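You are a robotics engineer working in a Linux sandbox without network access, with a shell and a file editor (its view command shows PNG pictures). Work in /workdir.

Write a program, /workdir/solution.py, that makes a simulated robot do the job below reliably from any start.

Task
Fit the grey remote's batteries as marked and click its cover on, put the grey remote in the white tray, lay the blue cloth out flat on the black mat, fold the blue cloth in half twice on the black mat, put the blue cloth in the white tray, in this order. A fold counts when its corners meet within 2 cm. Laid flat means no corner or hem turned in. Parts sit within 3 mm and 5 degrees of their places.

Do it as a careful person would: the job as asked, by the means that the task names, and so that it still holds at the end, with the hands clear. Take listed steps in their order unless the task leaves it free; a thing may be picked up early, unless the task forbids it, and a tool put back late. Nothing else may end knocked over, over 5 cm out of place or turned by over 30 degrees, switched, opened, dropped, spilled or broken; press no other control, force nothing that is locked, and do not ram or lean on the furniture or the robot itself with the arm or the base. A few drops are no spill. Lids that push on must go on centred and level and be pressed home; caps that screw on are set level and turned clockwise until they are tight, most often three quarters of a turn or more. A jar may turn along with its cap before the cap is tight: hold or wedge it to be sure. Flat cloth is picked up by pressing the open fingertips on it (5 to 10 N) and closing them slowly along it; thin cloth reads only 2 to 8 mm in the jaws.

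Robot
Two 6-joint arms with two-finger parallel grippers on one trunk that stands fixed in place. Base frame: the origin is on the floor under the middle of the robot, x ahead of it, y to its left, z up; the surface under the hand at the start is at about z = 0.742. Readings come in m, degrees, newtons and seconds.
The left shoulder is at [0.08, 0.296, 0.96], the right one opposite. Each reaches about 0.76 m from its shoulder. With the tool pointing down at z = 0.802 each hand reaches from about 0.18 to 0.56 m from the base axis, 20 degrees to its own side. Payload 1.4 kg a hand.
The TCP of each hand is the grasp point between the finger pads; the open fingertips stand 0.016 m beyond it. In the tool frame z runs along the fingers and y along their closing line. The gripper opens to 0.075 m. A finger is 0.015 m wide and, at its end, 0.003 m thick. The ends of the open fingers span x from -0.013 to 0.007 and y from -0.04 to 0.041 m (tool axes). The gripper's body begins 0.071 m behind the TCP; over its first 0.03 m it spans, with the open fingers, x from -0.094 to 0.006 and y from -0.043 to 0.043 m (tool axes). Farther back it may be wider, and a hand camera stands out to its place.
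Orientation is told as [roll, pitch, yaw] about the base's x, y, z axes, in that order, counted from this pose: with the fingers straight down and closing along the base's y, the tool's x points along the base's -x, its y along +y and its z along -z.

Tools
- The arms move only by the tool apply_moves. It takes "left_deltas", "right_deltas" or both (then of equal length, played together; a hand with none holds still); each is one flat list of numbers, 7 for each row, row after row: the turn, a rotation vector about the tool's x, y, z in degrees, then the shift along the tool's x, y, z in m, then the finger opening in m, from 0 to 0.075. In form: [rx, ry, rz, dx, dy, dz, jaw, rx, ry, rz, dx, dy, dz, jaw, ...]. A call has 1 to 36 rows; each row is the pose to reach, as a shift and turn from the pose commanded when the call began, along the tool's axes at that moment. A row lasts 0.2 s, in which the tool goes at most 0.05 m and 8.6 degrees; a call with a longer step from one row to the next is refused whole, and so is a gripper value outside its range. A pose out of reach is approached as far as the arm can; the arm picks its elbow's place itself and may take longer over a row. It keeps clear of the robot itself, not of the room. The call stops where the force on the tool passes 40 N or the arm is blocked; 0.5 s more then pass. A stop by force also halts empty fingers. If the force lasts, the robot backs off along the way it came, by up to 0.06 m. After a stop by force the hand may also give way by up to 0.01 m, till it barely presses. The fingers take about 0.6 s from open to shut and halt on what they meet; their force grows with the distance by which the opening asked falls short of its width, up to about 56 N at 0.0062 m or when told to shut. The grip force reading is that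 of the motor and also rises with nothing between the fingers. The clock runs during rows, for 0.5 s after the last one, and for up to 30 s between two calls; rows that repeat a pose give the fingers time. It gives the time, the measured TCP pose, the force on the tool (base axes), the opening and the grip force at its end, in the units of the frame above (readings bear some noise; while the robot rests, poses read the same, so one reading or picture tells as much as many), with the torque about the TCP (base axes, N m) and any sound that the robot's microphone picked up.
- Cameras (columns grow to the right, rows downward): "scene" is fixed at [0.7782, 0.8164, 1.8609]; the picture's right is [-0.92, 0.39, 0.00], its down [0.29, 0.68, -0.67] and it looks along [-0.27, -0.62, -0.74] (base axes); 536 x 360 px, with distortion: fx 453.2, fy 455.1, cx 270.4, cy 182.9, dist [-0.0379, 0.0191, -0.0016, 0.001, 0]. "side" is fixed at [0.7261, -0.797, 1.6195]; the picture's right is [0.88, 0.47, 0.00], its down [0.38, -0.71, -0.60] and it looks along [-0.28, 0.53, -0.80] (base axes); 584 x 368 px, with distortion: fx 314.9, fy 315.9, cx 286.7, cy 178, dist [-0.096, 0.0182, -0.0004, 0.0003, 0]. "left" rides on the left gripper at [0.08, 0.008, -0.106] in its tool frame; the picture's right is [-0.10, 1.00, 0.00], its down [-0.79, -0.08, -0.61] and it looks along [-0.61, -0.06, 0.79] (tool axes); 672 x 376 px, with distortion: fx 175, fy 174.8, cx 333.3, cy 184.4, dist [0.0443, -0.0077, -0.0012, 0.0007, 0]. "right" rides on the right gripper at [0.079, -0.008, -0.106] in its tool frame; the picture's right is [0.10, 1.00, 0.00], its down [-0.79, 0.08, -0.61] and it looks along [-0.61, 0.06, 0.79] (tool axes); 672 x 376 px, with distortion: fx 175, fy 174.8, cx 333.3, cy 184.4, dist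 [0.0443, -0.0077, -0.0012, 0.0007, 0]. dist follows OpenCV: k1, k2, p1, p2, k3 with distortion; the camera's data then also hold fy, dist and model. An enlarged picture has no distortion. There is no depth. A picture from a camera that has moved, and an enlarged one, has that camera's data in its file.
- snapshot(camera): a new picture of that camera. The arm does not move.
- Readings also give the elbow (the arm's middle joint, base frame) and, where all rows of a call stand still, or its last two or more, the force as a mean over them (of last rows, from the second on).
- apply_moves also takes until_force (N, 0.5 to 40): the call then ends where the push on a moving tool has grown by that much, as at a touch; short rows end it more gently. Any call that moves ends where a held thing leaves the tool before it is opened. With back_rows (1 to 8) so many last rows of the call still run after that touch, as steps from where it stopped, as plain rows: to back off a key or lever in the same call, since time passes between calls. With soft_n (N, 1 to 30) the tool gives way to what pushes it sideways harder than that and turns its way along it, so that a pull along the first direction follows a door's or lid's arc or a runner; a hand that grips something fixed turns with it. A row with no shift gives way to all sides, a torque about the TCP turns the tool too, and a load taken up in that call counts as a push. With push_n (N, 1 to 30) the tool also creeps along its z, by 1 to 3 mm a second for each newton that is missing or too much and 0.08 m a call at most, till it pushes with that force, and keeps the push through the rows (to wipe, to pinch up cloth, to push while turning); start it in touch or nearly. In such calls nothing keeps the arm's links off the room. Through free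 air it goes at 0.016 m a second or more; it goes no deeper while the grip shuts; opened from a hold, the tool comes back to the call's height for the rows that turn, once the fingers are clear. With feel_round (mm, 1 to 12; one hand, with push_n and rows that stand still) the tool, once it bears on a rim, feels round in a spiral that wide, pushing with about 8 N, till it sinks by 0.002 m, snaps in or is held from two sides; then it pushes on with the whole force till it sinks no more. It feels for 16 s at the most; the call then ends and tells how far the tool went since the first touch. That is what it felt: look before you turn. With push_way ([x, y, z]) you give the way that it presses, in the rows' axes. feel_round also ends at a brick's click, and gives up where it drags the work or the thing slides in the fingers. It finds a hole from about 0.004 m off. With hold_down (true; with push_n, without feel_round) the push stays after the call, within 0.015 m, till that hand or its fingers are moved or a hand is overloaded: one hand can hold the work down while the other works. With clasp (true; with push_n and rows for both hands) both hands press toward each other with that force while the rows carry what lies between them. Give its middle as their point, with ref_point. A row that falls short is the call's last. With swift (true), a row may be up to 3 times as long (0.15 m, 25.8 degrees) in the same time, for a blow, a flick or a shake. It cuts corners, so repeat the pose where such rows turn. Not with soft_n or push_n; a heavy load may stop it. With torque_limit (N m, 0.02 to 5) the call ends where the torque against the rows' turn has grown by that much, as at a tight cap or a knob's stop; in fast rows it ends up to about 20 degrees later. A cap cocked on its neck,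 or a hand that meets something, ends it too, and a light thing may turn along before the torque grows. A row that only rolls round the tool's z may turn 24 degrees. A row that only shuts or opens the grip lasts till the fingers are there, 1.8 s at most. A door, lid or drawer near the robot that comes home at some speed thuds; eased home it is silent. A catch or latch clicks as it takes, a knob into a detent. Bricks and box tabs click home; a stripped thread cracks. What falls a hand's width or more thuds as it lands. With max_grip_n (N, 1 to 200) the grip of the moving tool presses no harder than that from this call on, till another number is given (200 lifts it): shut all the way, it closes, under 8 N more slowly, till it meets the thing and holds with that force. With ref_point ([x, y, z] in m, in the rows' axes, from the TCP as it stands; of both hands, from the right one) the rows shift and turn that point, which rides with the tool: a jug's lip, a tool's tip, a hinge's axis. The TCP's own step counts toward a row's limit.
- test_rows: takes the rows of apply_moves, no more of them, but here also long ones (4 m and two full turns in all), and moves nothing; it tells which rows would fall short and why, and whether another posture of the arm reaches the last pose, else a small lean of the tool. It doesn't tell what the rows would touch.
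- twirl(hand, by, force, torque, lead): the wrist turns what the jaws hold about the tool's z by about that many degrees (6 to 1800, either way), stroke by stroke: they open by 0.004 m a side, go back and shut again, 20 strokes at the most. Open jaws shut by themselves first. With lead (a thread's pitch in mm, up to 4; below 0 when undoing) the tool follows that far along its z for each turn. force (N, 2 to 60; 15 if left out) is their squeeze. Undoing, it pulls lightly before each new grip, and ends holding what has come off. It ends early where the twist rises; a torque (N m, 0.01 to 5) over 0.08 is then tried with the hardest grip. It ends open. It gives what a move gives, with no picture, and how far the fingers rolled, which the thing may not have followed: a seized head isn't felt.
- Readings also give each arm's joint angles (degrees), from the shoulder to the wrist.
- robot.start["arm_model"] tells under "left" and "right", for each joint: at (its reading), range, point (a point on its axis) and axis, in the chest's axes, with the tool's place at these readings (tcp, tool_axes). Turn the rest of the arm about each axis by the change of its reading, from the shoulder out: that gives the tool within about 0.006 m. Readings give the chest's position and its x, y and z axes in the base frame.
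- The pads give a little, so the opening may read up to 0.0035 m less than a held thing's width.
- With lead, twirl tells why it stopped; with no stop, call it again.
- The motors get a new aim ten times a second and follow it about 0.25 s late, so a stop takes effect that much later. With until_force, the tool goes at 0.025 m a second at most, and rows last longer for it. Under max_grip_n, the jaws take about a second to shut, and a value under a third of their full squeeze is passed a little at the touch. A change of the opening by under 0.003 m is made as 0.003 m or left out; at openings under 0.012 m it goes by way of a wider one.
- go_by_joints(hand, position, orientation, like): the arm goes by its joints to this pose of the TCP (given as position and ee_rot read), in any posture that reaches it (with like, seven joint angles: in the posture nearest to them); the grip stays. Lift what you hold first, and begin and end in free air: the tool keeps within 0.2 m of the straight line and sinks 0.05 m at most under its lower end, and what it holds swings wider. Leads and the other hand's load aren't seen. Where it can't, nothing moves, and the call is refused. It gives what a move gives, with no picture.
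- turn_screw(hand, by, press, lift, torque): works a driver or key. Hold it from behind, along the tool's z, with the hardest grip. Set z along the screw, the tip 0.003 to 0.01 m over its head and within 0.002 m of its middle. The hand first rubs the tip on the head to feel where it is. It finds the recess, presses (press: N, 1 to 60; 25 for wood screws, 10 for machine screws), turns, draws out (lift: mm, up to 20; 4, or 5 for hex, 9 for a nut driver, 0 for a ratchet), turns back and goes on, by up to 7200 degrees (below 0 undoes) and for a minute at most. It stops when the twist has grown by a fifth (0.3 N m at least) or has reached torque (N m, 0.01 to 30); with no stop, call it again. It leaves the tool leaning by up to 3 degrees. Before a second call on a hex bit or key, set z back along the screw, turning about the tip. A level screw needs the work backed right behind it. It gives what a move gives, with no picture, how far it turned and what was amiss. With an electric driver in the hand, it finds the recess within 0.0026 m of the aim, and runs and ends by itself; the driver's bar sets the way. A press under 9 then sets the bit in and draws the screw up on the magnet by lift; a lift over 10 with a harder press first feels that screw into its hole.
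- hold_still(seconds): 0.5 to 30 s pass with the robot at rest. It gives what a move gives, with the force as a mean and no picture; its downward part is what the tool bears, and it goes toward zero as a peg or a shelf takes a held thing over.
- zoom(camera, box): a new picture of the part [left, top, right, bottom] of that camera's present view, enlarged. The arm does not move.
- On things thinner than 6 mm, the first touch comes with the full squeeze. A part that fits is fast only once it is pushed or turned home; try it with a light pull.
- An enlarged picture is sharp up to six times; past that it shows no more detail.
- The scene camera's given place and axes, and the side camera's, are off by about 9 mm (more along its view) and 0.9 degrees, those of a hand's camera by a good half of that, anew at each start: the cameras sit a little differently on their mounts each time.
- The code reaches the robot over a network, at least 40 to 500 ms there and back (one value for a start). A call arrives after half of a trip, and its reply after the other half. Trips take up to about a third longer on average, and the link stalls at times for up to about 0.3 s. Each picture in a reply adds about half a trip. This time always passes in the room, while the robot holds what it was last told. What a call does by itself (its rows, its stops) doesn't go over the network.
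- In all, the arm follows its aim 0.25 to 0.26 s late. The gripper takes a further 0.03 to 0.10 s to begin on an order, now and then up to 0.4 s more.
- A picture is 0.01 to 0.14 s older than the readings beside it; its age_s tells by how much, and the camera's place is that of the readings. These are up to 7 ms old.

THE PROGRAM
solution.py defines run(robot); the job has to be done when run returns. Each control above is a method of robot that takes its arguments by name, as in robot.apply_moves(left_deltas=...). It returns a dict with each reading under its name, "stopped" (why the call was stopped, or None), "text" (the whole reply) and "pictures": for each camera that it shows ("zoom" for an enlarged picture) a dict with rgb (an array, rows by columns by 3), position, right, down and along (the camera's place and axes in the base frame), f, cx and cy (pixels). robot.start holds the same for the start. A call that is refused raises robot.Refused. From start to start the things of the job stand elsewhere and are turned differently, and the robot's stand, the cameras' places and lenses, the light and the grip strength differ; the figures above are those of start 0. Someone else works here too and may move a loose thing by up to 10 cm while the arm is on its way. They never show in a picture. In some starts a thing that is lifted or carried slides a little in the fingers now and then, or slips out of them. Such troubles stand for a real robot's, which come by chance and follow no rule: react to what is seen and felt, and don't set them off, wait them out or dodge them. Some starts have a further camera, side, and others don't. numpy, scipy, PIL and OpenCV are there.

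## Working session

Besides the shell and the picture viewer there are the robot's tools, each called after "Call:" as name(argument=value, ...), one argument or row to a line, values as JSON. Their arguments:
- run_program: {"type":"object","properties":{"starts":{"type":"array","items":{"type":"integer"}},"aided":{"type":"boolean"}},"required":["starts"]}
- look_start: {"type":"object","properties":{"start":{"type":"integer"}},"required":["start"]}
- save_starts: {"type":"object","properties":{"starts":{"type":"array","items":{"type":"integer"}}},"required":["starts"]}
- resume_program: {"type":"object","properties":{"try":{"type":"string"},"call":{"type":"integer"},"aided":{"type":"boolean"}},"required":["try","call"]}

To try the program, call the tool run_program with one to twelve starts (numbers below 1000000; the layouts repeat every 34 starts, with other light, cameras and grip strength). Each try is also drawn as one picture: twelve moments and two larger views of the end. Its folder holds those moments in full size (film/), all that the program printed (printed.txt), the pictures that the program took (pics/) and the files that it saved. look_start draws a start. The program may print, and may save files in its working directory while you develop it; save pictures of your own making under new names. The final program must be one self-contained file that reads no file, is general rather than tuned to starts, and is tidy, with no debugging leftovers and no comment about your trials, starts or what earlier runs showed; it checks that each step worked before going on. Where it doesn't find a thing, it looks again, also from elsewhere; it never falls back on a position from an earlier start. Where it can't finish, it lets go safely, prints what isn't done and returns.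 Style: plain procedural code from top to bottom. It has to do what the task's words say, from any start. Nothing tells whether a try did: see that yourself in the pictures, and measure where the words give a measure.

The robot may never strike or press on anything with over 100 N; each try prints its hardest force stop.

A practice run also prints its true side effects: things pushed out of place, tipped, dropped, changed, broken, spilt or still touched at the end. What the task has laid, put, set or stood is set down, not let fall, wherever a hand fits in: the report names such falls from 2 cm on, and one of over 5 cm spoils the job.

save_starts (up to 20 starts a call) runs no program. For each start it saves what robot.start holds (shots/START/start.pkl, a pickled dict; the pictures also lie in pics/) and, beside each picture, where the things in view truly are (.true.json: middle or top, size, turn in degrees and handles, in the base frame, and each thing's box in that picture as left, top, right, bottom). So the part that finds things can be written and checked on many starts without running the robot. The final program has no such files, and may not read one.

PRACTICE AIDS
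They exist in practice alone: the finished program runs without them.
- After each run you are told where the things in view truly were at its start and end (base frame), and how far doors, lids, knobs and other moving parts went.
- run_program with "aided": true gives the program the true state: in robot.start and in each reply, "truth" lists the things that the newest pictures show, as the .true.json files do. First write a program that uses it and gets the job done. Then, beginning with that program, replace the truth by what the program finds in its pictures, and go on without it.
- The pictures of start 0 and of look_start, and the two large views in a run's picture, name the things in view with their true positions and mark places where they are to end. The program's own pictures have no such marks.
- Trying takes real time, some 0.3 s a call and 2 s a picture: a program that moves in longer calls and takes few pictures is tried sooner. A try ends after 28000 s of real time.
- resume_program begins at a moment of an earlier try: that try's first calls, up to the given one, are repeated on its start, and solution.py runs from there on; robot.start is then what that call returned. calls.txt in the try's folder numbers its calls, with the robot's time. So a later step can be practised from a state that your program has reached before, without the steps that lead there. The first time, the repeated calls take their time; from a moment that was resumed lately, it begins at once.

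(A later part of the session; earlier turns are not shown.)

```bash
cd /workdir; cat src/10_arm.py src/20_motion.py
```

```text
"""Fit the remote's batteries and cover, then spread, fold and stow the cloth.

Poses are 4 x 4 matrices in the base frame, lengths are metres and angles degrees.
"""
from types import SimpleNamespace

import cv2
import numpy as np
from scipy.ndimage import map_coordinates
from scipy.optimize import least_squares
from scipy.spatial.transform import Rotation

HANDS = ("left", "right")
SIDE = {"left": 1, "right": -1}
OTHER = {"left": "right", "right": "left"}
X, Y, Z = np.eye(3)

MAT_Z = 0.742
TABLE_Z = 0.740
MAT_SIZE = 0.42
TIP = 0.016  # the fingertips stand this far beyond the TCP
OPEN = 0.075

S = SimpleNamespace()  # what is known about the robot and the room during one run


class Failed(Exception):
    """A step cannot be done as planned."""


# ---------------------------------------------------------------- geometry

def unit(v):
    return np.asarray(v, float) / (np.linalg.norm(v, axis=-1, keepdims=True) + 1e-12)


def wrap(angle, period=360):
    return (angle + period / 2) % period - period / 2


def heading(v):
    return np.degrees(np.arctan2(v[1], v[0]))


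def way(angle):
    return np.array([np.cos(np.radians(angle)), np.sin(np.radians(angle)), 0.0])


def at_height(point, z):
    return np.array([point[0], point[1], z])


def shift(*offset):
    pose = np.eye(4)
    pose[:3, 3] = np.ravel(offset)
    return pose


def turn(axis, angle):
    """Rotation about the x (0), y (1) or z (2) axis."""
    c, s = np.cos(np.radians(angle)), np.sin(np.radians(angle))
    i, j = (axis + 1) % 3, (axis + 2) % 3
    pose = np.eye(4)
    pose[i, i], pose[i, j], pose[j, i], pose[j, j] = c, -s, s, c
    return pose


def twist(vector):
    pose = np.eye(4)
    pose[:3, :3] = cv2.Rodrigues(np.radians(np.asarray(vector, float)))[0]
    return pose


def twist_of(pose):
    return Rotation.from_matrix(pose[:3, :3]).as_rotvec(degrees=True)


def nudge(step):
    """Pose from three shifts in mm and a rotation vector in degrees."""
    return shift(np.asarray(step[:3]) / 1000) @ twist(step[3:6])


def inv(pose):
    return np.linalg.inv(pose)


def carry(pose, points):
    return np.asarray(points) @ pose[:3, :3].T + pose[:3, 3]


def place(pose):
    return pose[:3, 3].copy()


def yaw_of(pose):
    return heading(pose[:3, 0])


def moved_to(pose, point):
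    return shift(point - place(pose)) @ pose


def between(a, b, part):
    turned = a @ twist(twist_of(inv(a) @ b) * part)
    return moved_to(turned, place(a) + (place(b) - place(a)) * part)


def tool(point, yaw=0.0, lean=0.0, towards=None):
    """Tool pose with the fingers down, their tips swung by `lean` in the direction `towards`."""
    axis = np.cross(way(yaw if towards is None else towards), Z)
    return shift(point) @ twist(axis * lean) @ turn(2, yaw) @ turn(1, 180)


def by_tips(pose):
    """The TCP pose that puts the fingertips where `pose` is."""
    return pose @ shift(0, 0, -TIP)


# ---------------------------------------------------------------- kinematics

SHOULDER = {hand: np.array([0.06, 0.3 * SIDE[hand], 0.96]) for hand in HANDS}
UPPER_ARM, FOREARM, WRIST, HAND = 0.264, (-0.06, 0.245), 0.074, np.array([0.044, 0, 0.1663])
PLATFORM = np.array([[-0.1, -0.44, 0.805], [0.165, 0.44, 0.86]])  # the slab that carries the arms
JOINT_LOW = np.array([-148, -88, 18, -88, 2, -118.0])
JOINT_HIGH = np.array([173, 118, 175, 88, 178, 118.0])
LINK_MASS = (1.2, 0.9, 0.45, 0.4, 0.7)
FLEX = np.array([0, 0.04, 0, 0.33, 0.85, 0.15])  # degrees per N m of load
PLAY = np.array([0.14, 0.03, 0.02, 0.04, 0.07, 0.05])  # backlash between motor and link
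STIFFNESS = np.array([80, 80, 80, 10, 10, 10.0])  # N m per radian
FRICTION = np.array([[-0.3, -0.75, -0.9, -0.6, -0.45, -0.5], [0.3, 0.22, 0.45, 0.6, 0.45, 0.5]])  # degrees of lag, down and up
LOAD_FRICTION = np.array([0, 0.11, 0, 0, 0, 0])  # and more per N m of load


def chain(hand, q):
    """Tool pose, and each joint's point and axis, at the joint angles q."""
    side = SIDE[hand]
    a = shift(SHOULDER[hand]) @ turn(2, -side * q[0])
    b = a @ shift(0.02, 0, 0) @ turn(1, q[1])
    c = b @ shift(0, 0, UPPER_ARM) @ turn(1, q[2])
    d = c @ shift(FOREARM[0], 0, FOREARM[1]) @ turn(1, q[3])
    e = d @ shift(0, 0, WRIST) @ turn(0, -side * q[4])
    pose = e @ turn(1, q[5]) @ turn(0, side * 90) @ shift(HAND)
    points = np.array([link[:3, 3] for link in (a, b, c, d, e, e)])
    axes = np.array([-side * Z, b[:3, 1], b[:3, 1], b[:3, 1], -side * d[:3, 0], e[:3, 1]])
    return pose, points, axes


def forward(hand, q):
    return chain(hand, q)[0]


def inverse(hand, pose):
    """Joint angles for a tool pose, NaN where it is too far away."""
    side = SIDE[hand]
    wrist = carry(pose, -HAND) - SHOULDER[hand]
    azimuth = heading(wrist)
    local = turn(2, -azimuth) @ pose
    pitch = np.arctan2(local[0, 2], local[2, 2]) % (2 * np.pi)
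    q5 = np.degrees(np.arccos(np.clip(-side * local[1, 2], -1, 1)))
    x = np.hypot(wrist[0], wrist[1]) - 0.02 - WRIST * np.sin(pitch)
    z = wrist[2] - WRIST * np.cos(pitch)
    lower = np.hypot(*FOREARM)
    cosine = (x * x + z * z - UPPER_ARM ** 2 - lower ** 2) / (2 * UPPER_ARM * lower)
    if abs(cosine) > 1:
        return np.full(6, np.nan)
    bend = np.arccos(cosine)
    q2 = np.degrees(np.arctan2(x, z) - np.arctan2(lower * np.sin(bend), UPPER_ARM + lower * cosine))
    q3 = np.degrees(bend + np.arctan2(-FOREARM[0], FOREARM[1]))
    pitch = np.degrees(pitch)
    rest = (turn(1, pitch) @ turn(0, -side * q5)).T @ local @ turn(0, -side * 90)
    return np.array([-side * azimuth, q2, q3, pitch - q2 - q3, q5, np.degrees(np.arctan2(rest[0, 2], rest[0, 0]))])


def weight_torque(hand, q):
    pose, points, axes = chain(hand, q)
    centres = [(points[1] + points[2]) / 2, (points[2] + points[3]) / 2, (points[3] + points[4]) / 2,
               points[4] + 0.015 * pose[:3, 2], points[4] + pose[:3, :3] @ [0.005, 0, 0.07]]
    torque = np.zeros(6)
    for link, (centre, mass) in enumerate(zip(centres, LINK_MASS)):
        arm = centre - points[:link + 2]
        torque[:link + 2] += 9.81 * mass * (axes[:link + 2, 1] * arm[:, 0] - axes[:link + 2, 0] * arm[:, 1])
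    return torque


def friction(hand, q, rising):
    """By how much each joint's command must lead it, while its angle is rising or falling."""
    more = LOAD_FRICTION * np.abs(weight_torque(hand, q))
    return np.where(rising, FRICTION[1] + more, FRICTION[0] - more)


def footing(hand, errors):
    """How the arm's mount is truly displaced. errors: 6 joint offsets, 6 of the mount, 6 of the camera."""
    return shift(SHOULDER[hand]) @ nudge(errors[6:12]) @ shift(-SHOULDER[hand])


def true_pose(hand, q, errors=None):
    errors = S.errors[hand] if errors is None else errors
    return footing(hand, errors) @ forward(hand, q + errors[:6] + FLEX * weight_torque(hand, q))


def joints_for(hand, pose):
    """The joint readings at which the tool truly stands at `pose`."""
    errors = S.errors[hand]
    q = inverse(hand, inv(footing(hand, errors)) @ pose)
    return q - errors[:6] - FLEX * weight_torque(hand, q)


def room(hand, pose):
    """Degrees left to the nearest joint limit at a pose; negative if it is out of reach."""
    q = joints_for(hand, pose)
    return -99.0 if np.isnan(q).any() else float(min((q - JOINT_LOW).min(), (JOINT_HIGH - q).min()))


def box_corners(xs, ys, zs):
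    return np.array([(x, y, z) for x in xs for y in ys for z in zs], float)


def balls(hand, q):
    """The hand and the links of an arm as balls: rows of centre and radius."""
    pose, points, _ = chain(hand, q)
    body = np.vstack([np.insert(box_corners((-0.078, -0.015), (-0.027, 0.027), (-0.081, -0.125)), 3, 0.021, 1),
                      np.insert(box_corners((-0.052, 0), (-0.024, 0.024), [-0.032]), 3, 0.014, 1),
                      [(0.09, 0, -0.125, 0.02), (0.05, 0, -0.135, 0.014), (-0.044, 0, -0.166, 0.045)]])
    joints = np.vstack([points[0] - 0.08 * Z, points[1:5]])
    links = np.vstack([np.linspace(a, b, count) for a, b, count in zip(joints, joints[1:], (3, 7, 7, 2))])
    return np.column_stack([carry(pose, body[:, :3]), body[:, 3]]), np.insert(links, 3, 0.04, 1)


def apart(a, b):
    return (np.linalg.norm(a[:, None, :3] - b[:, :3], axis=2) - a[:, 3:] - b[:, 3]).min()


def clearance(hand, pose):
    """How far the hand at a pose stays from the robot's platform, its own arm's foot and the table."""
    q, gaps = joints_for(hand, pose), []
    for body, links in (balls(hand, q), balls(hand, q + S.errors[hand][:6])):
        platform = np.linalg.norm(body[:, :3] - np.clip(body[:, :3], *PLATFORM), axis=1) - body[:, 3]
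        gaps += [platform.min(), apart(body, links[:10]), (body[:, 2] - body[:, 3]).min() - MAT_Z]
    return min(gaps)


def reachable(hand, pose, margin=4):
    return room(hand, pose) > margin and clearance(hand, pose) > 0.006


# ---------------------------------------------------------------- motion

def read_pose(hand):
    pose = shift(S.reading[hand + "_position"])
    pose[:3, :3] = Rotation.from_euler("xyz", S.reading[hand + "_ee_rot"], degrees=True).as_matrix()
    return pose @ turn(1, 180)


def note_joints(hand, pose):
    """Keep the motor angles, and the link angles that trail them by the backlash."""
    q = inverse(hand, pose)
    S.motor[hand] = np.delete(S.reading[hand + "_joint angles"], 2) if np.isnan(q).any() or q[2] < 22 else q
    S.link[hand] = np.clip(S.link.get(hand, S.motor[hand]), S.motor[hand] - PLAY, S.motor[hand] + PLAY)


def listen(reply):
    S.heard += [line for line in reply["text"].lower().splitlines() if line.startswith("heard")]
    return reply


def note(reply):
    S.reading = listen(reply)
    for hand in HANDS:
        note_joints(hand, read_pose(hand))
    return reply


def now(hand):
    return true_pose(hand, S.link[hand])


def aim(hand):
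    return true_pose(hand, S.goal[hand])


def gap(hand):
    return S.reading[hand + "_finger_gap"]


def rest(seconds):
    note(S.robot.hold_still(seconds=seconds))


def line(hand, poses, step=0.03):
    """Joint angles along straight lines from the present aim through the poses."""
    path, start = [], aim(hand)
    for pose in poses:
        count = int(np.ceil(max(np.linalg.norm(place(pose) - place(start)) / step,
                                np.linalg.norm(twist_of(inv(start) @ pose)) / 7, 1e-6)))
        path += [between(start, pose, k / count) for k in range(1, count + 1)]
        start = pose
    return track(hand, path)


def track(hand, poses):
    if min(room(hand, pose) for pose in poses) < 1:
        raise Failed(f"the {hand} hand cannot reach {np.round(place(poses[-1]), 3)}")
    return [joints_for(hand, pose) for pose in poses]


def with_friction(hand, path):
    """Commands that lead each joint by its friction, on the side to which it is going."""
    commands, last = [], S.link[hand]
    lead = np.clip(S.command[hand] - last, friction(hand, last, False), friction(hand, last, True))
    for q in path:
        going = np.abs(q - last) > 0.06
        lead = np.where(going, friction(hand, q, q > last), lead)
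        last = np.where(going, q, last)
        commands.append(np.clip(last + lead, JOINT_LOW, JOINT_HIGH - 0.5))
    return commands


def play(commands, jaws=None, **options):
    """Send rows of joint commands, for one hand or both; False if the call was stopped."""
    count = max(len(rows) for rows in commands.values())
    rows = {hand: [] for hand in commands}
    last = {hand: S.command[hand] for hand in commands}
    for k in range(count):
        goal = {hand: path[min(k, len(path) - 1)] for hand, path in commands.items()}
        steps = [inv(forward(hand, last[hand])) @ forward(hand, goal[hand]) for hand in commands]
        parts = int(max(max(np.linalg.norm(place(s)) / 0.045, np.linalg.norm(twist_of(s)) / 8) for s in steps)) + 1
        for hand in commands:
            jaw = (jaws or {}).get(hand, S.jaw[hand])
            jaw = jaw[min(k, len(jaw) - 1)] if np.ndim(jaw) else jaw
            rows[hand] += [(last[hand] + (goal[hand] - last[hand]) * n / parts, jaw) for n in range(1, parts + 1)]
        last = goal
    for first in range(0, len(rows[hand]), 36):
        deltas = {}
        for hand in commands:
            back = inv(forward(hand, S.command[hand]))
            steps = [(back @ forward(hand, q), jaw) for q, jaw in rows[hand][first:first + 36]]
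            deltas[hand + "_deltas"] = [float(v) for step, jaw in steps for v in (*twist_of(step), *place(step), jaw)]
        reply = note(S.robot.apply_moves(**deltas, **options))
        short = bool(reply["stopped"]) or "short" in reply["text"]
        for hand in commands:
            S.command[hand], S.jaw[hand] = rows[hand][first:first + 36][-1]
            if short or "push_n" in options:
                S.command[hand], S.goal[hand] = S.motor[hand].copy(), S.link[hand].copy()
                S.unsure.add(hand)
        if short:
            return False
    return True


def follow(paths, jaws=None, pause=0, **options):
    """Move along joint paths, then stand for `pause` rows."""
    commands = {hand: with_friction(hand, path) for hand, path in paths.items()}
    for hand, path in paths.items():
        S.goal[hand] = path[-1]
    return play({hand: rows + rows[-1:] * pause for hand, rows in commands.items()}, jaws, **options)


def go(hand, *poses, jaw=None, step=0.03, pause=0, **options):
    return follow({hand: line(hand, poses, step)}, None if jaw is None else {hand: jaw}, pause, **options)


def grip(hand, jaw, pause=0, **options):
    return play({hand: [S.command[hand]] * (1 + pause)}, {hand: jaw}, **options)


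def bearing(hand, q, force):
    """The joint commands under which the soft arm, standing at q, presses its fingertips on with `force`."""
    pose, points, axes = chain(hand, q)
    give = np.degrees(np.cross(axes, carry(pose, [0, 0, TIP]) - points) @ force / STIFFNESS)
    return q + give + friction(hand, q, give > 0) * np.minimum(np.abs(give), 1) * [1, 1, 1, 0, 0, 0]


def resync(hand):
    """After a stop or a push the commanded pose is not known; in free air, set it anew."""
    if hand in S.unsure:
        pose = forward(hand, S.command[hand])
        angles = Rotation.from_matrix((pose @ turn(1, 180))[:3, :3]).as_euler("xyz", degrees=True)
        try:
            note(S.robot.go_by_joints(hand=hand, position=place(pose).tolist(), orientation=angles.tolist()))
            S.unsure.discard(hand)
        except S.robot.Refused:
            pass


def swing(hand, pose):
    """Joint angles from the present aim to a pose, evenly in every joint."""
    start, end = S.goal[hand], track(hand, [pose])[0]
    count = int(max(np.linalg.norm(place(pose) - place(aim(hand))) / 0.04, np.abs(end - start).max() / 7.5)) + 1
    return [start + (end - start) * k / count for k in range(1, count + 1)]


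def travel(hand, pose, jaw=None, pause=0):
    """Swing to a pose through free air."""
    resync(hand)
    if not follow({hand: swing(hand, pose)}, None if jaw is None else {hand: jaw}, pause):
        raise Failed(f"the {hand} arm was stopped on its way")


def glide(hand, pose, jaw=None, pause=0, **options):
    """Like travel, but with the tool on a straight line, bent outward where the robot itself is in the way."""
    resync(hand)
    path, start = swing(hand, pose), place(aim(hand))
    for k, q in enumerate(path[:-1]):
        station = moved_to(true_pose(hand, q), start + (place(pose) - start) * (k + 1) / len(path))
        options_here = (shift(out, 0, out / 3) @ station for out in np.arange(0, 0.09, 0.015))
        path[k] = next((joints_for(hand, option) for option in options_here if reachable(hand, option, 1)), q)
    if not follow({hand: path}, None if jaw is None else {hand: jaw}, pause, **options):
        raise Failed(f"the {hand} hand was stopped on its way")


def fingertips(hand):
    return carry(aim(hand), [0, 0, TIP])


def rise(hand, height, jaw=None):
    """Lift the fingertips to at least this height, giving way toward the shoulder at the end of the reach."""
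    start = aim(hand)
    up = max(height - fingertips(hand)[2], 0)
    inward = unit(at_height(SHOULDER[hand] - place(start), 0))
    for back in np.arange(0, 0.12, 0.01):
        pose = shift(up * Z + back * inward) @ start
        if room(hand, pose) > 1.5:
            return go(hand, pose, jaw=jaw, step=0.025) if up else True
    return False


def press(hand, force):
    """Push down with this force where the fingertips now stand; 0 eases the push off."""
    S.goal[hand] = S.link[hand].copy()
    start, end = S.command[hand], bearing(hand, S.link[hand], -force * Z)
    return play({hand: [start + (end - start) * part for part in (0.25, 0.5, 0.75, 1, 1)]})


def settle(hand, pose, within=0.001, tries=6, height=0.0028):
    """Edge the tool to a nearby pose. The heavy joints move in jerks, so the wrist takes out the last millimetres."""
    for _ in range(tries):
        q, off = S.link[hand], place(pose) - place(now(hand))
        turned = twist_of(pose @ inv(now(hand)))
        if np.hypot(*off[:2]) < within and abs(off[2]) < height and np.linalg.norm(turned) < 1.5:
            return True
        if np.hypot(*off[:2]) > 0.004 or abs(off[2]) > height or np.linalg.norm(turned[:2]) > 1.5:
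            step = track(hand, [pose])[0] - q
            step[np.abs(step) < [0.1, 0.25, 0.25, 0.15, 0.15, 0.3]] = 0
        else:
            tcp, points, axes = chain(hand, q)
            effect = np.column_stack([np.cross(axes, place(tcp) - points)[:, :2], axes[:, 2] * 0.03])[3:]
            step = np.r_[0, 0, 0, np.degrees(np.linalg.solve(effect.T, [*off[:2], np.radians(turned[2]) * 0.03]))]
            step[np.abs(step) < [0, 0, 0, 0.08, 0.08, 0.3]] = 0
        sign, lag = np.sign(step), S.command[hand] - q
        lead = sign * np.maximum(sign * lag, 0.7 * np.abs(friction(hand, q, step > 0)))
        S.goal[hand] = q + step
        if not play({hand: [np.where(sign, q + 0.9 * step + lead, S.command[hand])] * 2}):
            return False
    return False


def begin(robot):
    S.__dict__.clear()
    S.robot, S.heard, S.unsure = robot, [], set(HANDS)
    S.motor, S.link, S.lens, S.mount, S.fixed, S.tint = {}, {}, {}, {}, {}, {}
    S.errors = {hand: ERROR_MEAN.copy() for hand in HANDS}
    note(robot.start)
    S.jaw = {hand: min(gap(hand), OPEN) for hand in HANDS}
    S.goal = {hand: S.link[hand].copy() for hand in HANDS}
    S.command = {hand: S.motor[hand].copy() for hand in HANDS}
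    for name, picture in robot.start["pictures"].items():
        S.lens[name], S.tint[name] = lens_of(picture), np.ones(3, np.float32)
        if name in HANDS:
            S.mount[name] = inv(read_pose(name)) @ given_pose(picture)
        else:
            S.fixed[name] = given_pose(picture)
```

```bash
cd /workdir; cat src/60_see.py src/70_hold.py; cat dev/dbg.py; cat dev/e7.py
```

```text
# ---------------------------------------------------------------- seeing the cloth

CLOTH = 0.31  # the length of its sides
BLUE = 0.075  # from this share of blue on, a pixel shows the cloth


def square(middle, half):
    return at_height(middle, MAT_Z) + box_corners((-half, half), (-half, half), [0])


def blue_maps(views, grid):
    return np.array([sample(shades(view, 0.6).blue, project(view, grid)) for view in views])


def footprint(views):
    """The largest patch of the table that every camera which sees it shows as blue; None if there is none."""
    grid = np.dstack([TABLE, np.full(TABLE.shape[:2], MAT_Z + 0.002)])
    maps = blue_maps(views, grid)
    blue = ~(maps < BLUE).any(0) & (maps > BLUE).any(0) & S.table
    count, labels, stats, _ = cv2.connectedComponentsWithStats(blue.astype(np.uint8))
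    if count < 2 or stats[1:, 4].max() * CELL ** 2 < 0.04 * CLOTH ** 2:
        return None
    mask = labels == 1 + stats[1:, 4].argmax()
    contour = max(cv2.findContours(mask.astype(np.uint8), cv2.RETR_EXTERNAL, cv2.CHAIN_APPROX_NONE)[0], key=len)[::-1, 0]
    rim = grid[contour[:, 1], contour[:, 0]]
    rim = (np.roll(rim, 1, 0) + 2 * rim + np.roll(rim, -1, 0)) / 4
    length = np.r_[0, np.cumsum(np.linalg.norm(np.roll(rim, -1, 0) - rim, axis=1))]
    rim = np.column_stack([np.interp(np.arange(0, length[-1], CELL), length[:-1], rim[:, k], period=length[-1]) for k in range(3)])
    return SimpleNamespace(points=grid[mask], middle=grid[mask].mean(0), rim=rim, corners=corners_of(rim),
                           area=mask.sum() * CELL ** 2 / CLOTH ** 2)


def corners_of(rim):
    """The places where an outline juts out, counter-clockwise: their tip, inward way, angle and bluntness."""
    ahead, behind = unit(np.roll(rim, -10, 0) - rim), unit(np.roll(rim, 10, 0) - rim)
    bend = 180 - np.degrees(np.arctan2(np.cross(ahead, behind)[:, 2], (ahead * behind).sum(1))) % 360
    bend += np.linspace(0, 1e-6, len(bend))
    corners = []
    for k in np.flatnonzero(bend > 25):
        if bend[k] == np.take(bend, range(k - 10, k + 11), mode="wrap").max():
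            near, far = (np.take(rim, [k + n, k - n], 0, mode="wrap") for n in (4, 18))
            sides = unit(far - near)
            along = np.linalg.lstsq(np.column_stack([sides[0], -sides[1]]), near[1] - near[0], rcond=None)[0]
            corners.append(SimpleNamespace(tip=rim[k], inward=unit((far - rim[k]).sum(0)), blunt=np.linalg.norm(near[0] + along[0] * sides[0] - rim[k]),
                                           angle=np.degrees(np.arccos(np.clip(sides[0] @ sides[1], -1, 1)))))
    return corners


def stand_back():
    """Lift both hands to where their cameras overlook the mat."""
    paths = {}
    for hand in HANDS:
        rise(hand, 0.85)
        resync(hand)
        point = at_height(place(S.mat) + [-0.17, 0.21 * SIDE[hand], 0], 1.03)
        point = np.clip(point, [0.28, -0.38, 0], [0.34, 0.3, 2])
        paths[hand] = swing(hand, leaning(hand, point, 0.7 * heading(place(S.mat) - point), 12 * unit(at_height(place(S.mat) - point, 0))))
    if not follow(paths, {hand: OPEN for hand in HANDS}, pause=2):
        raise Failed("an arm was stopped on its way")


def survey():
    """The cloth's footprint, if it lies on the mat or close to it."""
    stand_back()
    views = [look_closely(name, square(place(S.mat), 0.25)) for name in S.lens]
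    cloth = footprint(views)
    draw_survey(cloth, views)
    return cloth if cloth and np.abs(carry(inv(S.mat), cloth.middle)[:2]).max() < 0.2 else None


def find_heap():
    """Find the cloth anywhere on the table, looking from more and more places."""
    for hand in HANDS:
        for pose in [None] + vantage_poses(hand):
            if pose is not None:
                park(OTHER[hand])
                travel(hand, pose, pause=2)
            views = [look(name) for name in S.lens]
            cloth = footprint(views)
            draw_survey(cloth, views)
            if cloth and cloth.area > 0.1:
                return cloth
    raise Failed("the blue cloth was not found")


def tip_near(hand, guess, outward, reach=0.04):
    """The point of the cloth near `guess` that juts out farthest, as the hand's camera shows it; None without cloth."""
    steps = np.arange(-reach, reach, 0.001)
    grid = guess + box_corners(steps, steps, [0])
    grid = grid[np.linalg.norm(grid - guess, axis=1) < reach]
    view = look_closely(hand, square(guess, reach))
    points = grid[blue_maps([view], grid)[0] > 0.11]
    tip = points[np.argsort(points @ outward - 0.1 * np.linalg.norm(points - guess, axis=1))[-5:]].mean(0) if len(points) > 20 else None
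    mark(view, [guess, tip])
    return tip
# ---------------------------------------------------------------- handling the cloth

INSET = 0.017  # a corner is pinched this far from its tip


def leaning(hand, point, yaw, tilt=np.zeros(3)):
    """The pose with the fingertips at a point, swung along `tilt` by its length and outward as far as the reach demands."""
    azimuth = heading(point - SHOULDER[hand])
    level = by_tips(tool([0, 0, 0], azimuth + np.clip(wrap(yaw - azimuth), -100, 100)))

    def pose(lean):
        return shift(point) @ twist(np.cross(way(azimuth) * lean + tilt, Z)) @ level

    high = first((lean for lean in range(0, 121, 8) if room(hand, pose(lean)) > 5), f"the {hand} hand cannot reach {np.round(point, 2)}")
    return pose(next(lean for lean in range(max(high - 6, 0), high + 1, 2) if room(hand, pose(lean)) > 5))


def arm_balls(hand, pose):
    return np.vstack(balls(hand, joints_for(hand, pose)))


def pinch_pose(hand, point, yaw, beside=None):
    """A pose with both fingertips on the table about a point, as upright and as near to the yaw as may be, and its cost."""
    options = [(lean + 0.6 * abs(turned), yaw + turned, lean) for turned in range(-90, 91, 10) for lean in range(0, 55, 5)]
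    azimuth = heading(point - SHOULDER[hand])
    for cost, trial, lean in sorted(options):
        if abs(wrap(trial - azimuth)) < 105:
            pose = by_tips(tool(point + 0.007 * np.sin(np.radians(lean)) * (Z + way(trial)), trial, lean))
            if room(hand, pose) > 4 and joints_for(hand, pose)[2] > 32 and clearance(hand, pose) > 0.006:
                if beside is None or apart(arm_balls(hand, pose), arm_balls(OTHER[hand], beside)) > 0.012:
                    return pose, cost
    return None, np.inf


def closing_yaw(pose):
    return heading(np.cross(pose[:3, 1], Z))


def check_holds():
    if min(gap(hand) for hand in S.holds) < 0.0008:
        raise Failed("the cloth slipped out of the fingers")


def nip(hand, pose, opening):
    """Press the open fingertips on the table, close them slowly along it and lift what they have caught a little."""
    go(hand, shift(0, 0, 0.012) @ pose, jaw=opening, step=0.012, pause=1)
    settle(hand, shift(0, 0, 0.012) @ pose, 0.002, 2, 0.004)
    go(hand, shift(0, 0, -0.003) @ pose, step=0.005, pause=1); peek(hand)
    press(hand, 8)
    pressing = S.command[hand].copy()
    for _ in range(3):
        jaws = [*np.arange(gap(hand) - 0.005, 0.008, -0.005), 0]
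        if play({hand: [pressing] * len(jaws)}, {hand: jaws}, max_grip_n=200):
            break
    grip(hand, 0, max_grip_n=45)
    press(hand, 0)
    go(hand, shift(0, 0, 0.012) @ pose, step=0.006)
    resync(hand); peek(hand); DBG('  nip', hand, opening, 'gap', gap(hand))
    return gap(hand) > 0.0008


def hover(hand, pose, opening):
    above = leaning(hand, carry(pose, [0, 0, TIP]) + 0.06 * Z, closing_yaw(pose), at_height(pose[:3, 2], 0) * 60)
    travel(hand, shift(0, 0, 0.06) @ pose if room(hand, shift(0, 0, 0.06) @ pose) > 2 else above, opening, pause=1)


def corner_pose(hand, corner, yaw, inset, beside):
    return pinch_pose(hand, at_height(corner.tip + inset * corner.inward, MAT_Z), yaw, beside)


def take_corner(hand, corner, yaw, inset):
    """Pinch a corner, after a close look at where it lies by now."""
    beside = aim(OTHER[hand]) if S.holds else None
    for deeper in (0, 0.004, 0.009):
        pose, opening = corner_pose(hand, corner, yaw, inset + deeper, beside)[0], min(0.018 + 2 * (inset + deeper), OPEN)
        if pose is None:
            break
        hover(hand, pose, opening)
        tip = tip_near(hand, corner.tip, -corner.inward, 0.05)
        if tip is None or (tip - corner.tip) @ corner.inward < -0.03:
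            raise Failed("the cloth has moved")
        corner.tip = tip
        pose = corner_pose(hand, corner, yaw, inset + deeper, beside)[0]
        if pose is not None and nip(hand, pose, opening):
            return closing_yaw(pose)
    raise Failed("the cloth's corner could not be pinched")


def hold_poses(middle, facing, span):
    """The poses of the hands that hold the cloth, `span` apart across the way `facing`. Close hands lean away from each other."""
    poses = {}
    for hand, splay in S.holds.items():
        across = SIDE[hand] * way(facing + 90) * (len(S.holds) - 1)
        poses[hand] = leaning(hand, middle + across * span / 2, facing + splay, -across * np.interp(span, (0.09, 0.2), (28, 0)))
    return poses


def lead(*stations, step=0.025, pause=0):
    """Lead the held cloth through stations, each given as the middle between the hands, their facing and their span."""
    paths = {hand: [] for hand in S.holds}
    for station in stations:
        station = np.r_[station[0], station[1:]]
        count = int(np.linalg.norm((station - S.station) * [1, 1, 1, 0.004, 1]) / step) + 1
        for row in np.linspace(S.station, station, count + 1)[1:]:
            for hand, pose in hold_poses(row[:3], *row[3:]).items():
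                paths[hand].append(joints_for(hand, pose))
        S.station = station
    done = follow(paths, pause=pause)
    check_holds()
    if not done:
        raise Failed("an arm was stopped while it led the cloth")


def raise_holds(middle, facing, span):
    """Lift the pinched cloth a little, bringing the hands into their carrying attitudes."""
    S.station = np.r_[max(middle[0], 0.37), middle[1], middle[2] + 0.08, facing, span]
    paths = {hand: swing(hand, pose) for hand, pose in hold_poses(S.station[:3], facing, span).items()}
    count = max(len(path) for path in paths.values()) + 2
    follow({hand: list(np.linspace(S.goal[hand], path[-1], count)[1:]) for hand, path in paths.items()})
    check_holds()


def measured_span():
    return np.linalg.norm(carry(now("left"), [0, 0, TIP]) - carry(now("right"), [0, 0, TIP]))


def stretch():
    """Draw the hands apart till the cloth holds them back, and return the span at which it is just taut."""
    middle, facing, span = S.station[:3], *S.station[3:]
    for span in np.arange(span - 0.01, 0.43, 0.018):
        lead((middle, facing, span), pause=1)
        DBG('   span', round(span, 3), round(measured_span(), 3))
        if measured_span() < span - 0.012:
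            break
    return measured_span() - 0.004


def making_way(pose, towards):
    """The left hand's pose, with its corner pinched, that gives the cloth some slack and the right hand room."""
    point = carry(pose, [0, 0, TIP])
    across = unit(at_height(towards - point, 0))
    tilt = np.interp(np.linalg.norm(towards - point), (0.14, 0.24), (36, 0))
    return leaning("left", at_height(point + 0.012 * across, MAT_Z + 0.012), closing_yaw(pose), tilt * across + 50 * at_height(pose[:3, 2], 0) * (tilt < 1))


def take_pair(corners, outward, inset):
    """Pinch a corner with each hand. `outward`: whether the hands face out of the cloth at their corners."""
    yaws = {hand: heading(corner.inward) + 180 * outward for hand, corner in corners.items()}
    yaws["left"] = take_corner("left", corners["left"], yaws["left"], inset)
    S.holds["left"] = 0
    go("left", making_way(aim("left"), corners["right"].tip), step=0.01)
    yaws["right"] = take_corner("right", corners["right"], yaws["right"], inset)
    left, right = (fingertips(hand) for hand in HANDS)
    facing = heading(left - right) - 90
    S.holds = {hand: wrap(yaw - facing) for hand, yaw in yaws.items()}
    raise_holds((left + right) / 2, wrap(facing), np.linalg.norm(left - right))


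def let_go(opening=0.04):
    play({hand: [S.command[hand]] * 2 for hand in S.holds}, {hand: opening for hand in S.holds})
    hands, S.holds = S.holds, {}
    follow({hand: line(hand, [aim(hand) @ shift(0, 0, -0.05)], 0.015) for hand in hands})


def drape(middle, facing, span, length=0.29):
    """Lay the hanging cloth's lower half down, moving away from the robot, and come back over it with its upper half."""
    def at(along, height):
        return at_height(middle + along * way(facing), MAT_Z + height), facing, span

    lead(at(-0.15, length + 0.008), at(0.125, 0.108), at(0.15, 0.088), step=0.018)
    lead(at(0.05, 0.122), at(-0.035, 0.06), step=0.015, pause=1)


def corner_at(cloth, point):
    return min(cloth.corners, key=lambda corner: np.linalg.norm((corner.tip - point)[:2]))


def fold(corners, inset, middle, facing, width):
    take_pair(corners, False, inset); tc('taken')
    lead((at_height(middle - 0.15 * way(facing), MAT_Z + 0.32), facing, S.station[4]))
    span = stretch(); tc('hung'); pic(shot('x', 'scene', S.station[:3] - 0.15 * Z).rgb[..., ::-1], 'm')
    drape(middle, facing, span); tc('draped')
    spots = {}
    for hand in HANDS:
        outward = way(facing + SIDE[hand] * 135)
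        guess = at_height(middle - 0.07 * way(facing) + SIDE[hand] * width / 2 * way(facing + 90), MAT_Z + 0.002)
        spots[hand] = tip_near(hand, guess, outward, 0.06) - (inset - 0.003) * outward
    across = spots["left"] - spots["right"]
    middle, facing = (spots["left"] + spots["right"]) / 2, heading(across) - 90
    DBG('spots', spots, np.linalg.norm(across), span)
    lead((at_height(middle, MAT_Z + 0.03), facing, span), (at_height(middle, MAT_Z + 0.008), facing, span), step=0.012, pause=1); tc('placed')
    for hand in HANDS: peek(hand)
    let_go()
# ---- development helpers
import pickle, time, os, sys, traceback
np.set_printoptions(precision=4,suppress=True,linewidth=170)
T0=time.time()
def DBG(*a):
    with open('log.txt','a') as f: print('[%5.0f|%4.0f]'%(S.reading['t'],time.time()-T0),*a,file=f)
def save_state(name):
    pickle.dump({k:v for k,v in S.__dict__.items() if k not in('robot',)},open(name+'.pkl','wb'))
    DBG('STATE',name,'call',S.robot.calls)
class Spy:
    def __init__(s,robot,calls=0): s.r=robot;s.calls=calls;s.start=robot.start;s.Refused=robot.Refused;s.last=robot.start;s.truth={}; s.keep(robot.start)
    def keep(s,r):
        for n in {t['name'] for t in r.get('truth',[])}: s.truth[n]=[t for t in r['truth'] if t['name']==n]
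    def __getattr__(s,n):
        def f(**k):
            s.calls+=1;r=getattr(s.r,n)(**k);s.last=r;s.keep(r)
            if n not in('snapshot','zoom','test_rows'):
                ex=[l for l in r['text'].split('\n') if not l.startswith(('t:','left_','right_','chest','left joints','right joints','stops so far'))]
                if ex: DBG('   >> call',s.calls,ex)
            return r
        return f
def load_state(robot,path,calls):
    S.__dict__.update(pickle.load(open(path,'rb')));S.robot=Spy(robot,calls)
def truth(name): return S.robot.truth.get(name)
def show(h,tag=''):
    a,n=aim(h),now(h);r=S.reading
    DBG(tag,h,'p',place(n),'err',np.round((place(n)-place(a))*1000,1),np.round(twist_of(n@inv(a)),1),'F',r[h+'_contact_force'],'gap',gap(h),r[h+'_finger_force'],'q',np.round(S.motor[h]))
def keep(view,name):
    pickle.dump(view,open(name+'.view','wb'));cv2.imwrite(name+'.png',view.rgb[...,::-1]);return view
def guard(f):
    def run(robot):
        try: f(robot)
        except Exception: DBG(traceback.format_exc())
    return run
def W(p):
    m=truth('black mat')[0]['top']; return carry(S.mat@turn(2,wrap(-yaw_of(S.mat),90)+yaw_of(S.mat))@shift(-np.array(m)),p)
def tcorners(): return W(np.array(truth('blue cloth')[0]['own_corners']))
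def tcloth(tag=''):
    c=truth('blue cloth')[0];DBG(tag,'cloth',np.round(tcorners(),3).tolist(),'open',c['lies_open'],'top',c['top_z'])
def shot(name,cam,centre,half=0.22):
    v=look_closely(cam,np.array(centre)+box_corners(*[(-half*.7,half*.7)]*3));return keep(v,name)
def overlay(view,things,name=None):
    im=view.rgb[...,::-1].copy()
    for pose,pieces in things:
        for piece in pieces:
            for p in silhouette(view,pose,piece,4)[1]:
                if np.isfinite(p).all(): cv2.circle(im,tuple(np.round(p).astype(int).tolist()),0,(0,255,255),-1)
    if name: cv2.imwrite(name+'.png',im)
    return im
NK=[0]
def keep_fit(view,things):
    NK[0]+=1;overlay(view,[(p,THINGS[n].pieces) for p,n in things],'f%02d'%NK[0])
    pickle.dump((SimpleNamespace(**{k:v for k,v in view.__dict__.items() if k!='shades'}),things),open('f%02d.view'%NK[0],'wb'))
def tparts():
    look('scene');r=truth('grey remote')[0];R=shift(r['centre'])@turn(2,r['yaw']+180)@shift(0,0,-.011)
    DBG('TRUE',[(n[:3],np.round(carry(inv(R),t['centre'])*1000).tolist(),round(wrap(t['yaw']-r['yaw']+180)),t['tilt']) for n in('red battery','battery cover') for t in truth(n) or []])
def save_state(name):
    pickle.dump({k:v for k,v in S.__dict__.items() if k not in('robot','views')},open(name+'.pkl','wb'))
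    DBG('STATE',name,'call',S.robot.calls)
def rec(tag,goal):
    h=S.load.hand;DBG('  ',tag,np.round(place(inv(S.place['remote']@shift(place(goal)))@now(h)@S.load.held)*1000,1),S.reading[h+'_contact_force'])
def tparts():
    if not S.robot.truth: return
    look('scene');r=truth('grey remote')[0];R=shift(r['centre'])@turn(2,r['yaw']+180)@shift(0,0,-.011)
    DBG('TRUE',[(n[:3],np.round(carry(inv(R),t['centre'])*1000).tolist(),round(wrap(t['yaw']-r['yaw']+180)),t['tilt']) for n in('red battery','battery cover') for t in truth(n) or []])
NP=[0]
def pic(im,kind):
    NP[0]+=1;cv2.imwrite('%s%03d.png'%(kind,NP[0]),im);return NP[0]
def mark(view,points):
    im=view.rgb[...,::-1].copy()
    for p,c in zip(points,((0,255,255),(0,0,255),(0,255,0),(255,0,255))):
        if p is not None and np.isfinite(project(view,np.array([p]))).all(): cv2.circle(im,tuple(np.round(project(view,np.array([p]))[0]).astype(int).tolist()),4,c,-1)
    pic(im,'m')
PEEK=[True]
def peek(hand):
    if PEEK[0]: mark(look_closely(hand,carry(now(hand),box_corners((-0.035,0.035),(-0.04,0.04),(TIP,)))),carry(now(hand),box_corners((0,),(-gap(hand)/2,gap(hand)/2),(TIP,))))
def draw_survey(cloth,views):
    m=place(S.mat) if cloth is None or np.abs(cloth.middle-place(S.mat))[:2].max()<.2 else cloth.middle
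    c=.0014;st=np.arange(.27,-.27,-c);g=np.stack(np.broadcast_arrays(m[0]+st[:,None],m[1]+st[None],MAT_Z+.002),-1)
    tops=[np.stack([sample(v.rgb[...,k].astype(np.float32),project(v,g)) for k in(2,1,0)],-1) for v in views]
    im=np.nan_to_num(tops[[v.name for v in views].index('scene')]).astype(np.uint8)
    px=lambda p:(int(round((m[1]+.27-p[1])/c)),int(round((m[0]+.27-p[0])/c)))
    t=truth('blue cloth')
    if t:
        for p in tcorners(): cv2.circle(im,px(p),5,(0,0,255),1)
    if cloth:
        for p in cloth.rim[::2]: cv2.circle(im,px(p),0,(255,255,255),-1)
        for k,v in enumerate(cloth.corners): cv2.circle(im,px(v.tip),2,(0,255,255),-1);cv2.putText(im,str(k),px(v.tip-.02*v.inward+[-.005,.005,0]),0,.45,(0,255,255),1)
        cv2.putText(im,'%.2f'%cloth.area+(' (%.2f)'%t[0]['lies_open'] if t else ''),(5,im.shape[0]-8),0,.6,(255,255,255),1)
    n=pic(im,'s');pickle.dump((cloth,tcorners() if t else None,t,S.mat,[SimpleNamespace(**{k:v for k,v in w.__dict__.items() if k!='shades'}) for w in views]),open('s%03d.sv'%n,'wb'))
    if cloth: DBG('SURVEY',n,'area %.2f'%cloth.area,[(k,round(v.angle),round(v.blunt*1000)) for k,v in enumerate(cloth.corners)])
def tc(tag):
    if not S.robot.truth: return
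    look('scene');p=tcorners();c=truth('blue cloth')[0]
    DBG(tag,np.round(p*1000-[0,0,742]).astype(int).tolist(),'open',c['lies_open'],'top',round(c['top_z']*1000-742),'d',sorted(round(np.linalg.norm(p[i]-p[j])*1000) for i in range(4) for j in range(i)))
def old_state(robot,path,calls):
    load_state(robot,path,calls);S.tint={n:np.ones(3,np.float32) for n in S.lens};S.heard=[];S.holds={}
    for n in S.lens: learn_tint(look(n))
    S.table=within(S.mat,.3,.5)
import re
def probe(tag,L,make):
    travel('left',L,0)
    spans=np.r_[np.arange(.17,.02,-.005)];d=[];P=[]
    for s in spans:
        p=make(s)
        if room("right",p)<1: break
        P.append(p)
        st=inv(forward('right',S.command['right']))@forward('right',joints_for('right',p));d+=[float(v) for v in(*twist_of(st),*place(st),0.0)]
    t=S.robot.test_rows(right_deltas=d)['text']
    n=[int(x) for x in re.findall(r'row (\d+): the arm would meet the other',t)] or [int(x) for x in re.findall(r'rows? (\d+)',t)]
    k=min(n)-1 if n else len(P)-1
    DBG(tag,'span',round(spans[k],3),'mine',round(1000*apart(arm_balls('left',now('left')),arm_balls('right',P[k]))),'' if 'other arm' in t else t[:30])
@guard
def run(robot):
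    load_state(robot,'/workdir/runs/048_start5/cal.pkl',35)
    f=-55;ac=way(f+90);p=np.array([.41,.1,.77])
    for sl in(-45,-20,0):
        for tl in(35,50):
            for sr,pr in((45,0),(25,0),(45,15)):
                probe(('pick',sl,tl,sr,pr),leaning('left',p+.01*Z,f+sl,-tl*ac),lambda s:by_tips(tool(p-ac*s,f+sr,pr)))
    ac=Y
    for p in([.29,0,1.05],[.58,0,.83],[.37,0,.78]):
        for sp in(0,25,45):
            for t in(30,42):
                probe((p[0],sp,t),leaning('left',np.array(p),-sp,-t*ac),lambda s:leaning('right',np.array(p)-ac*s,sp,t*ac))
```

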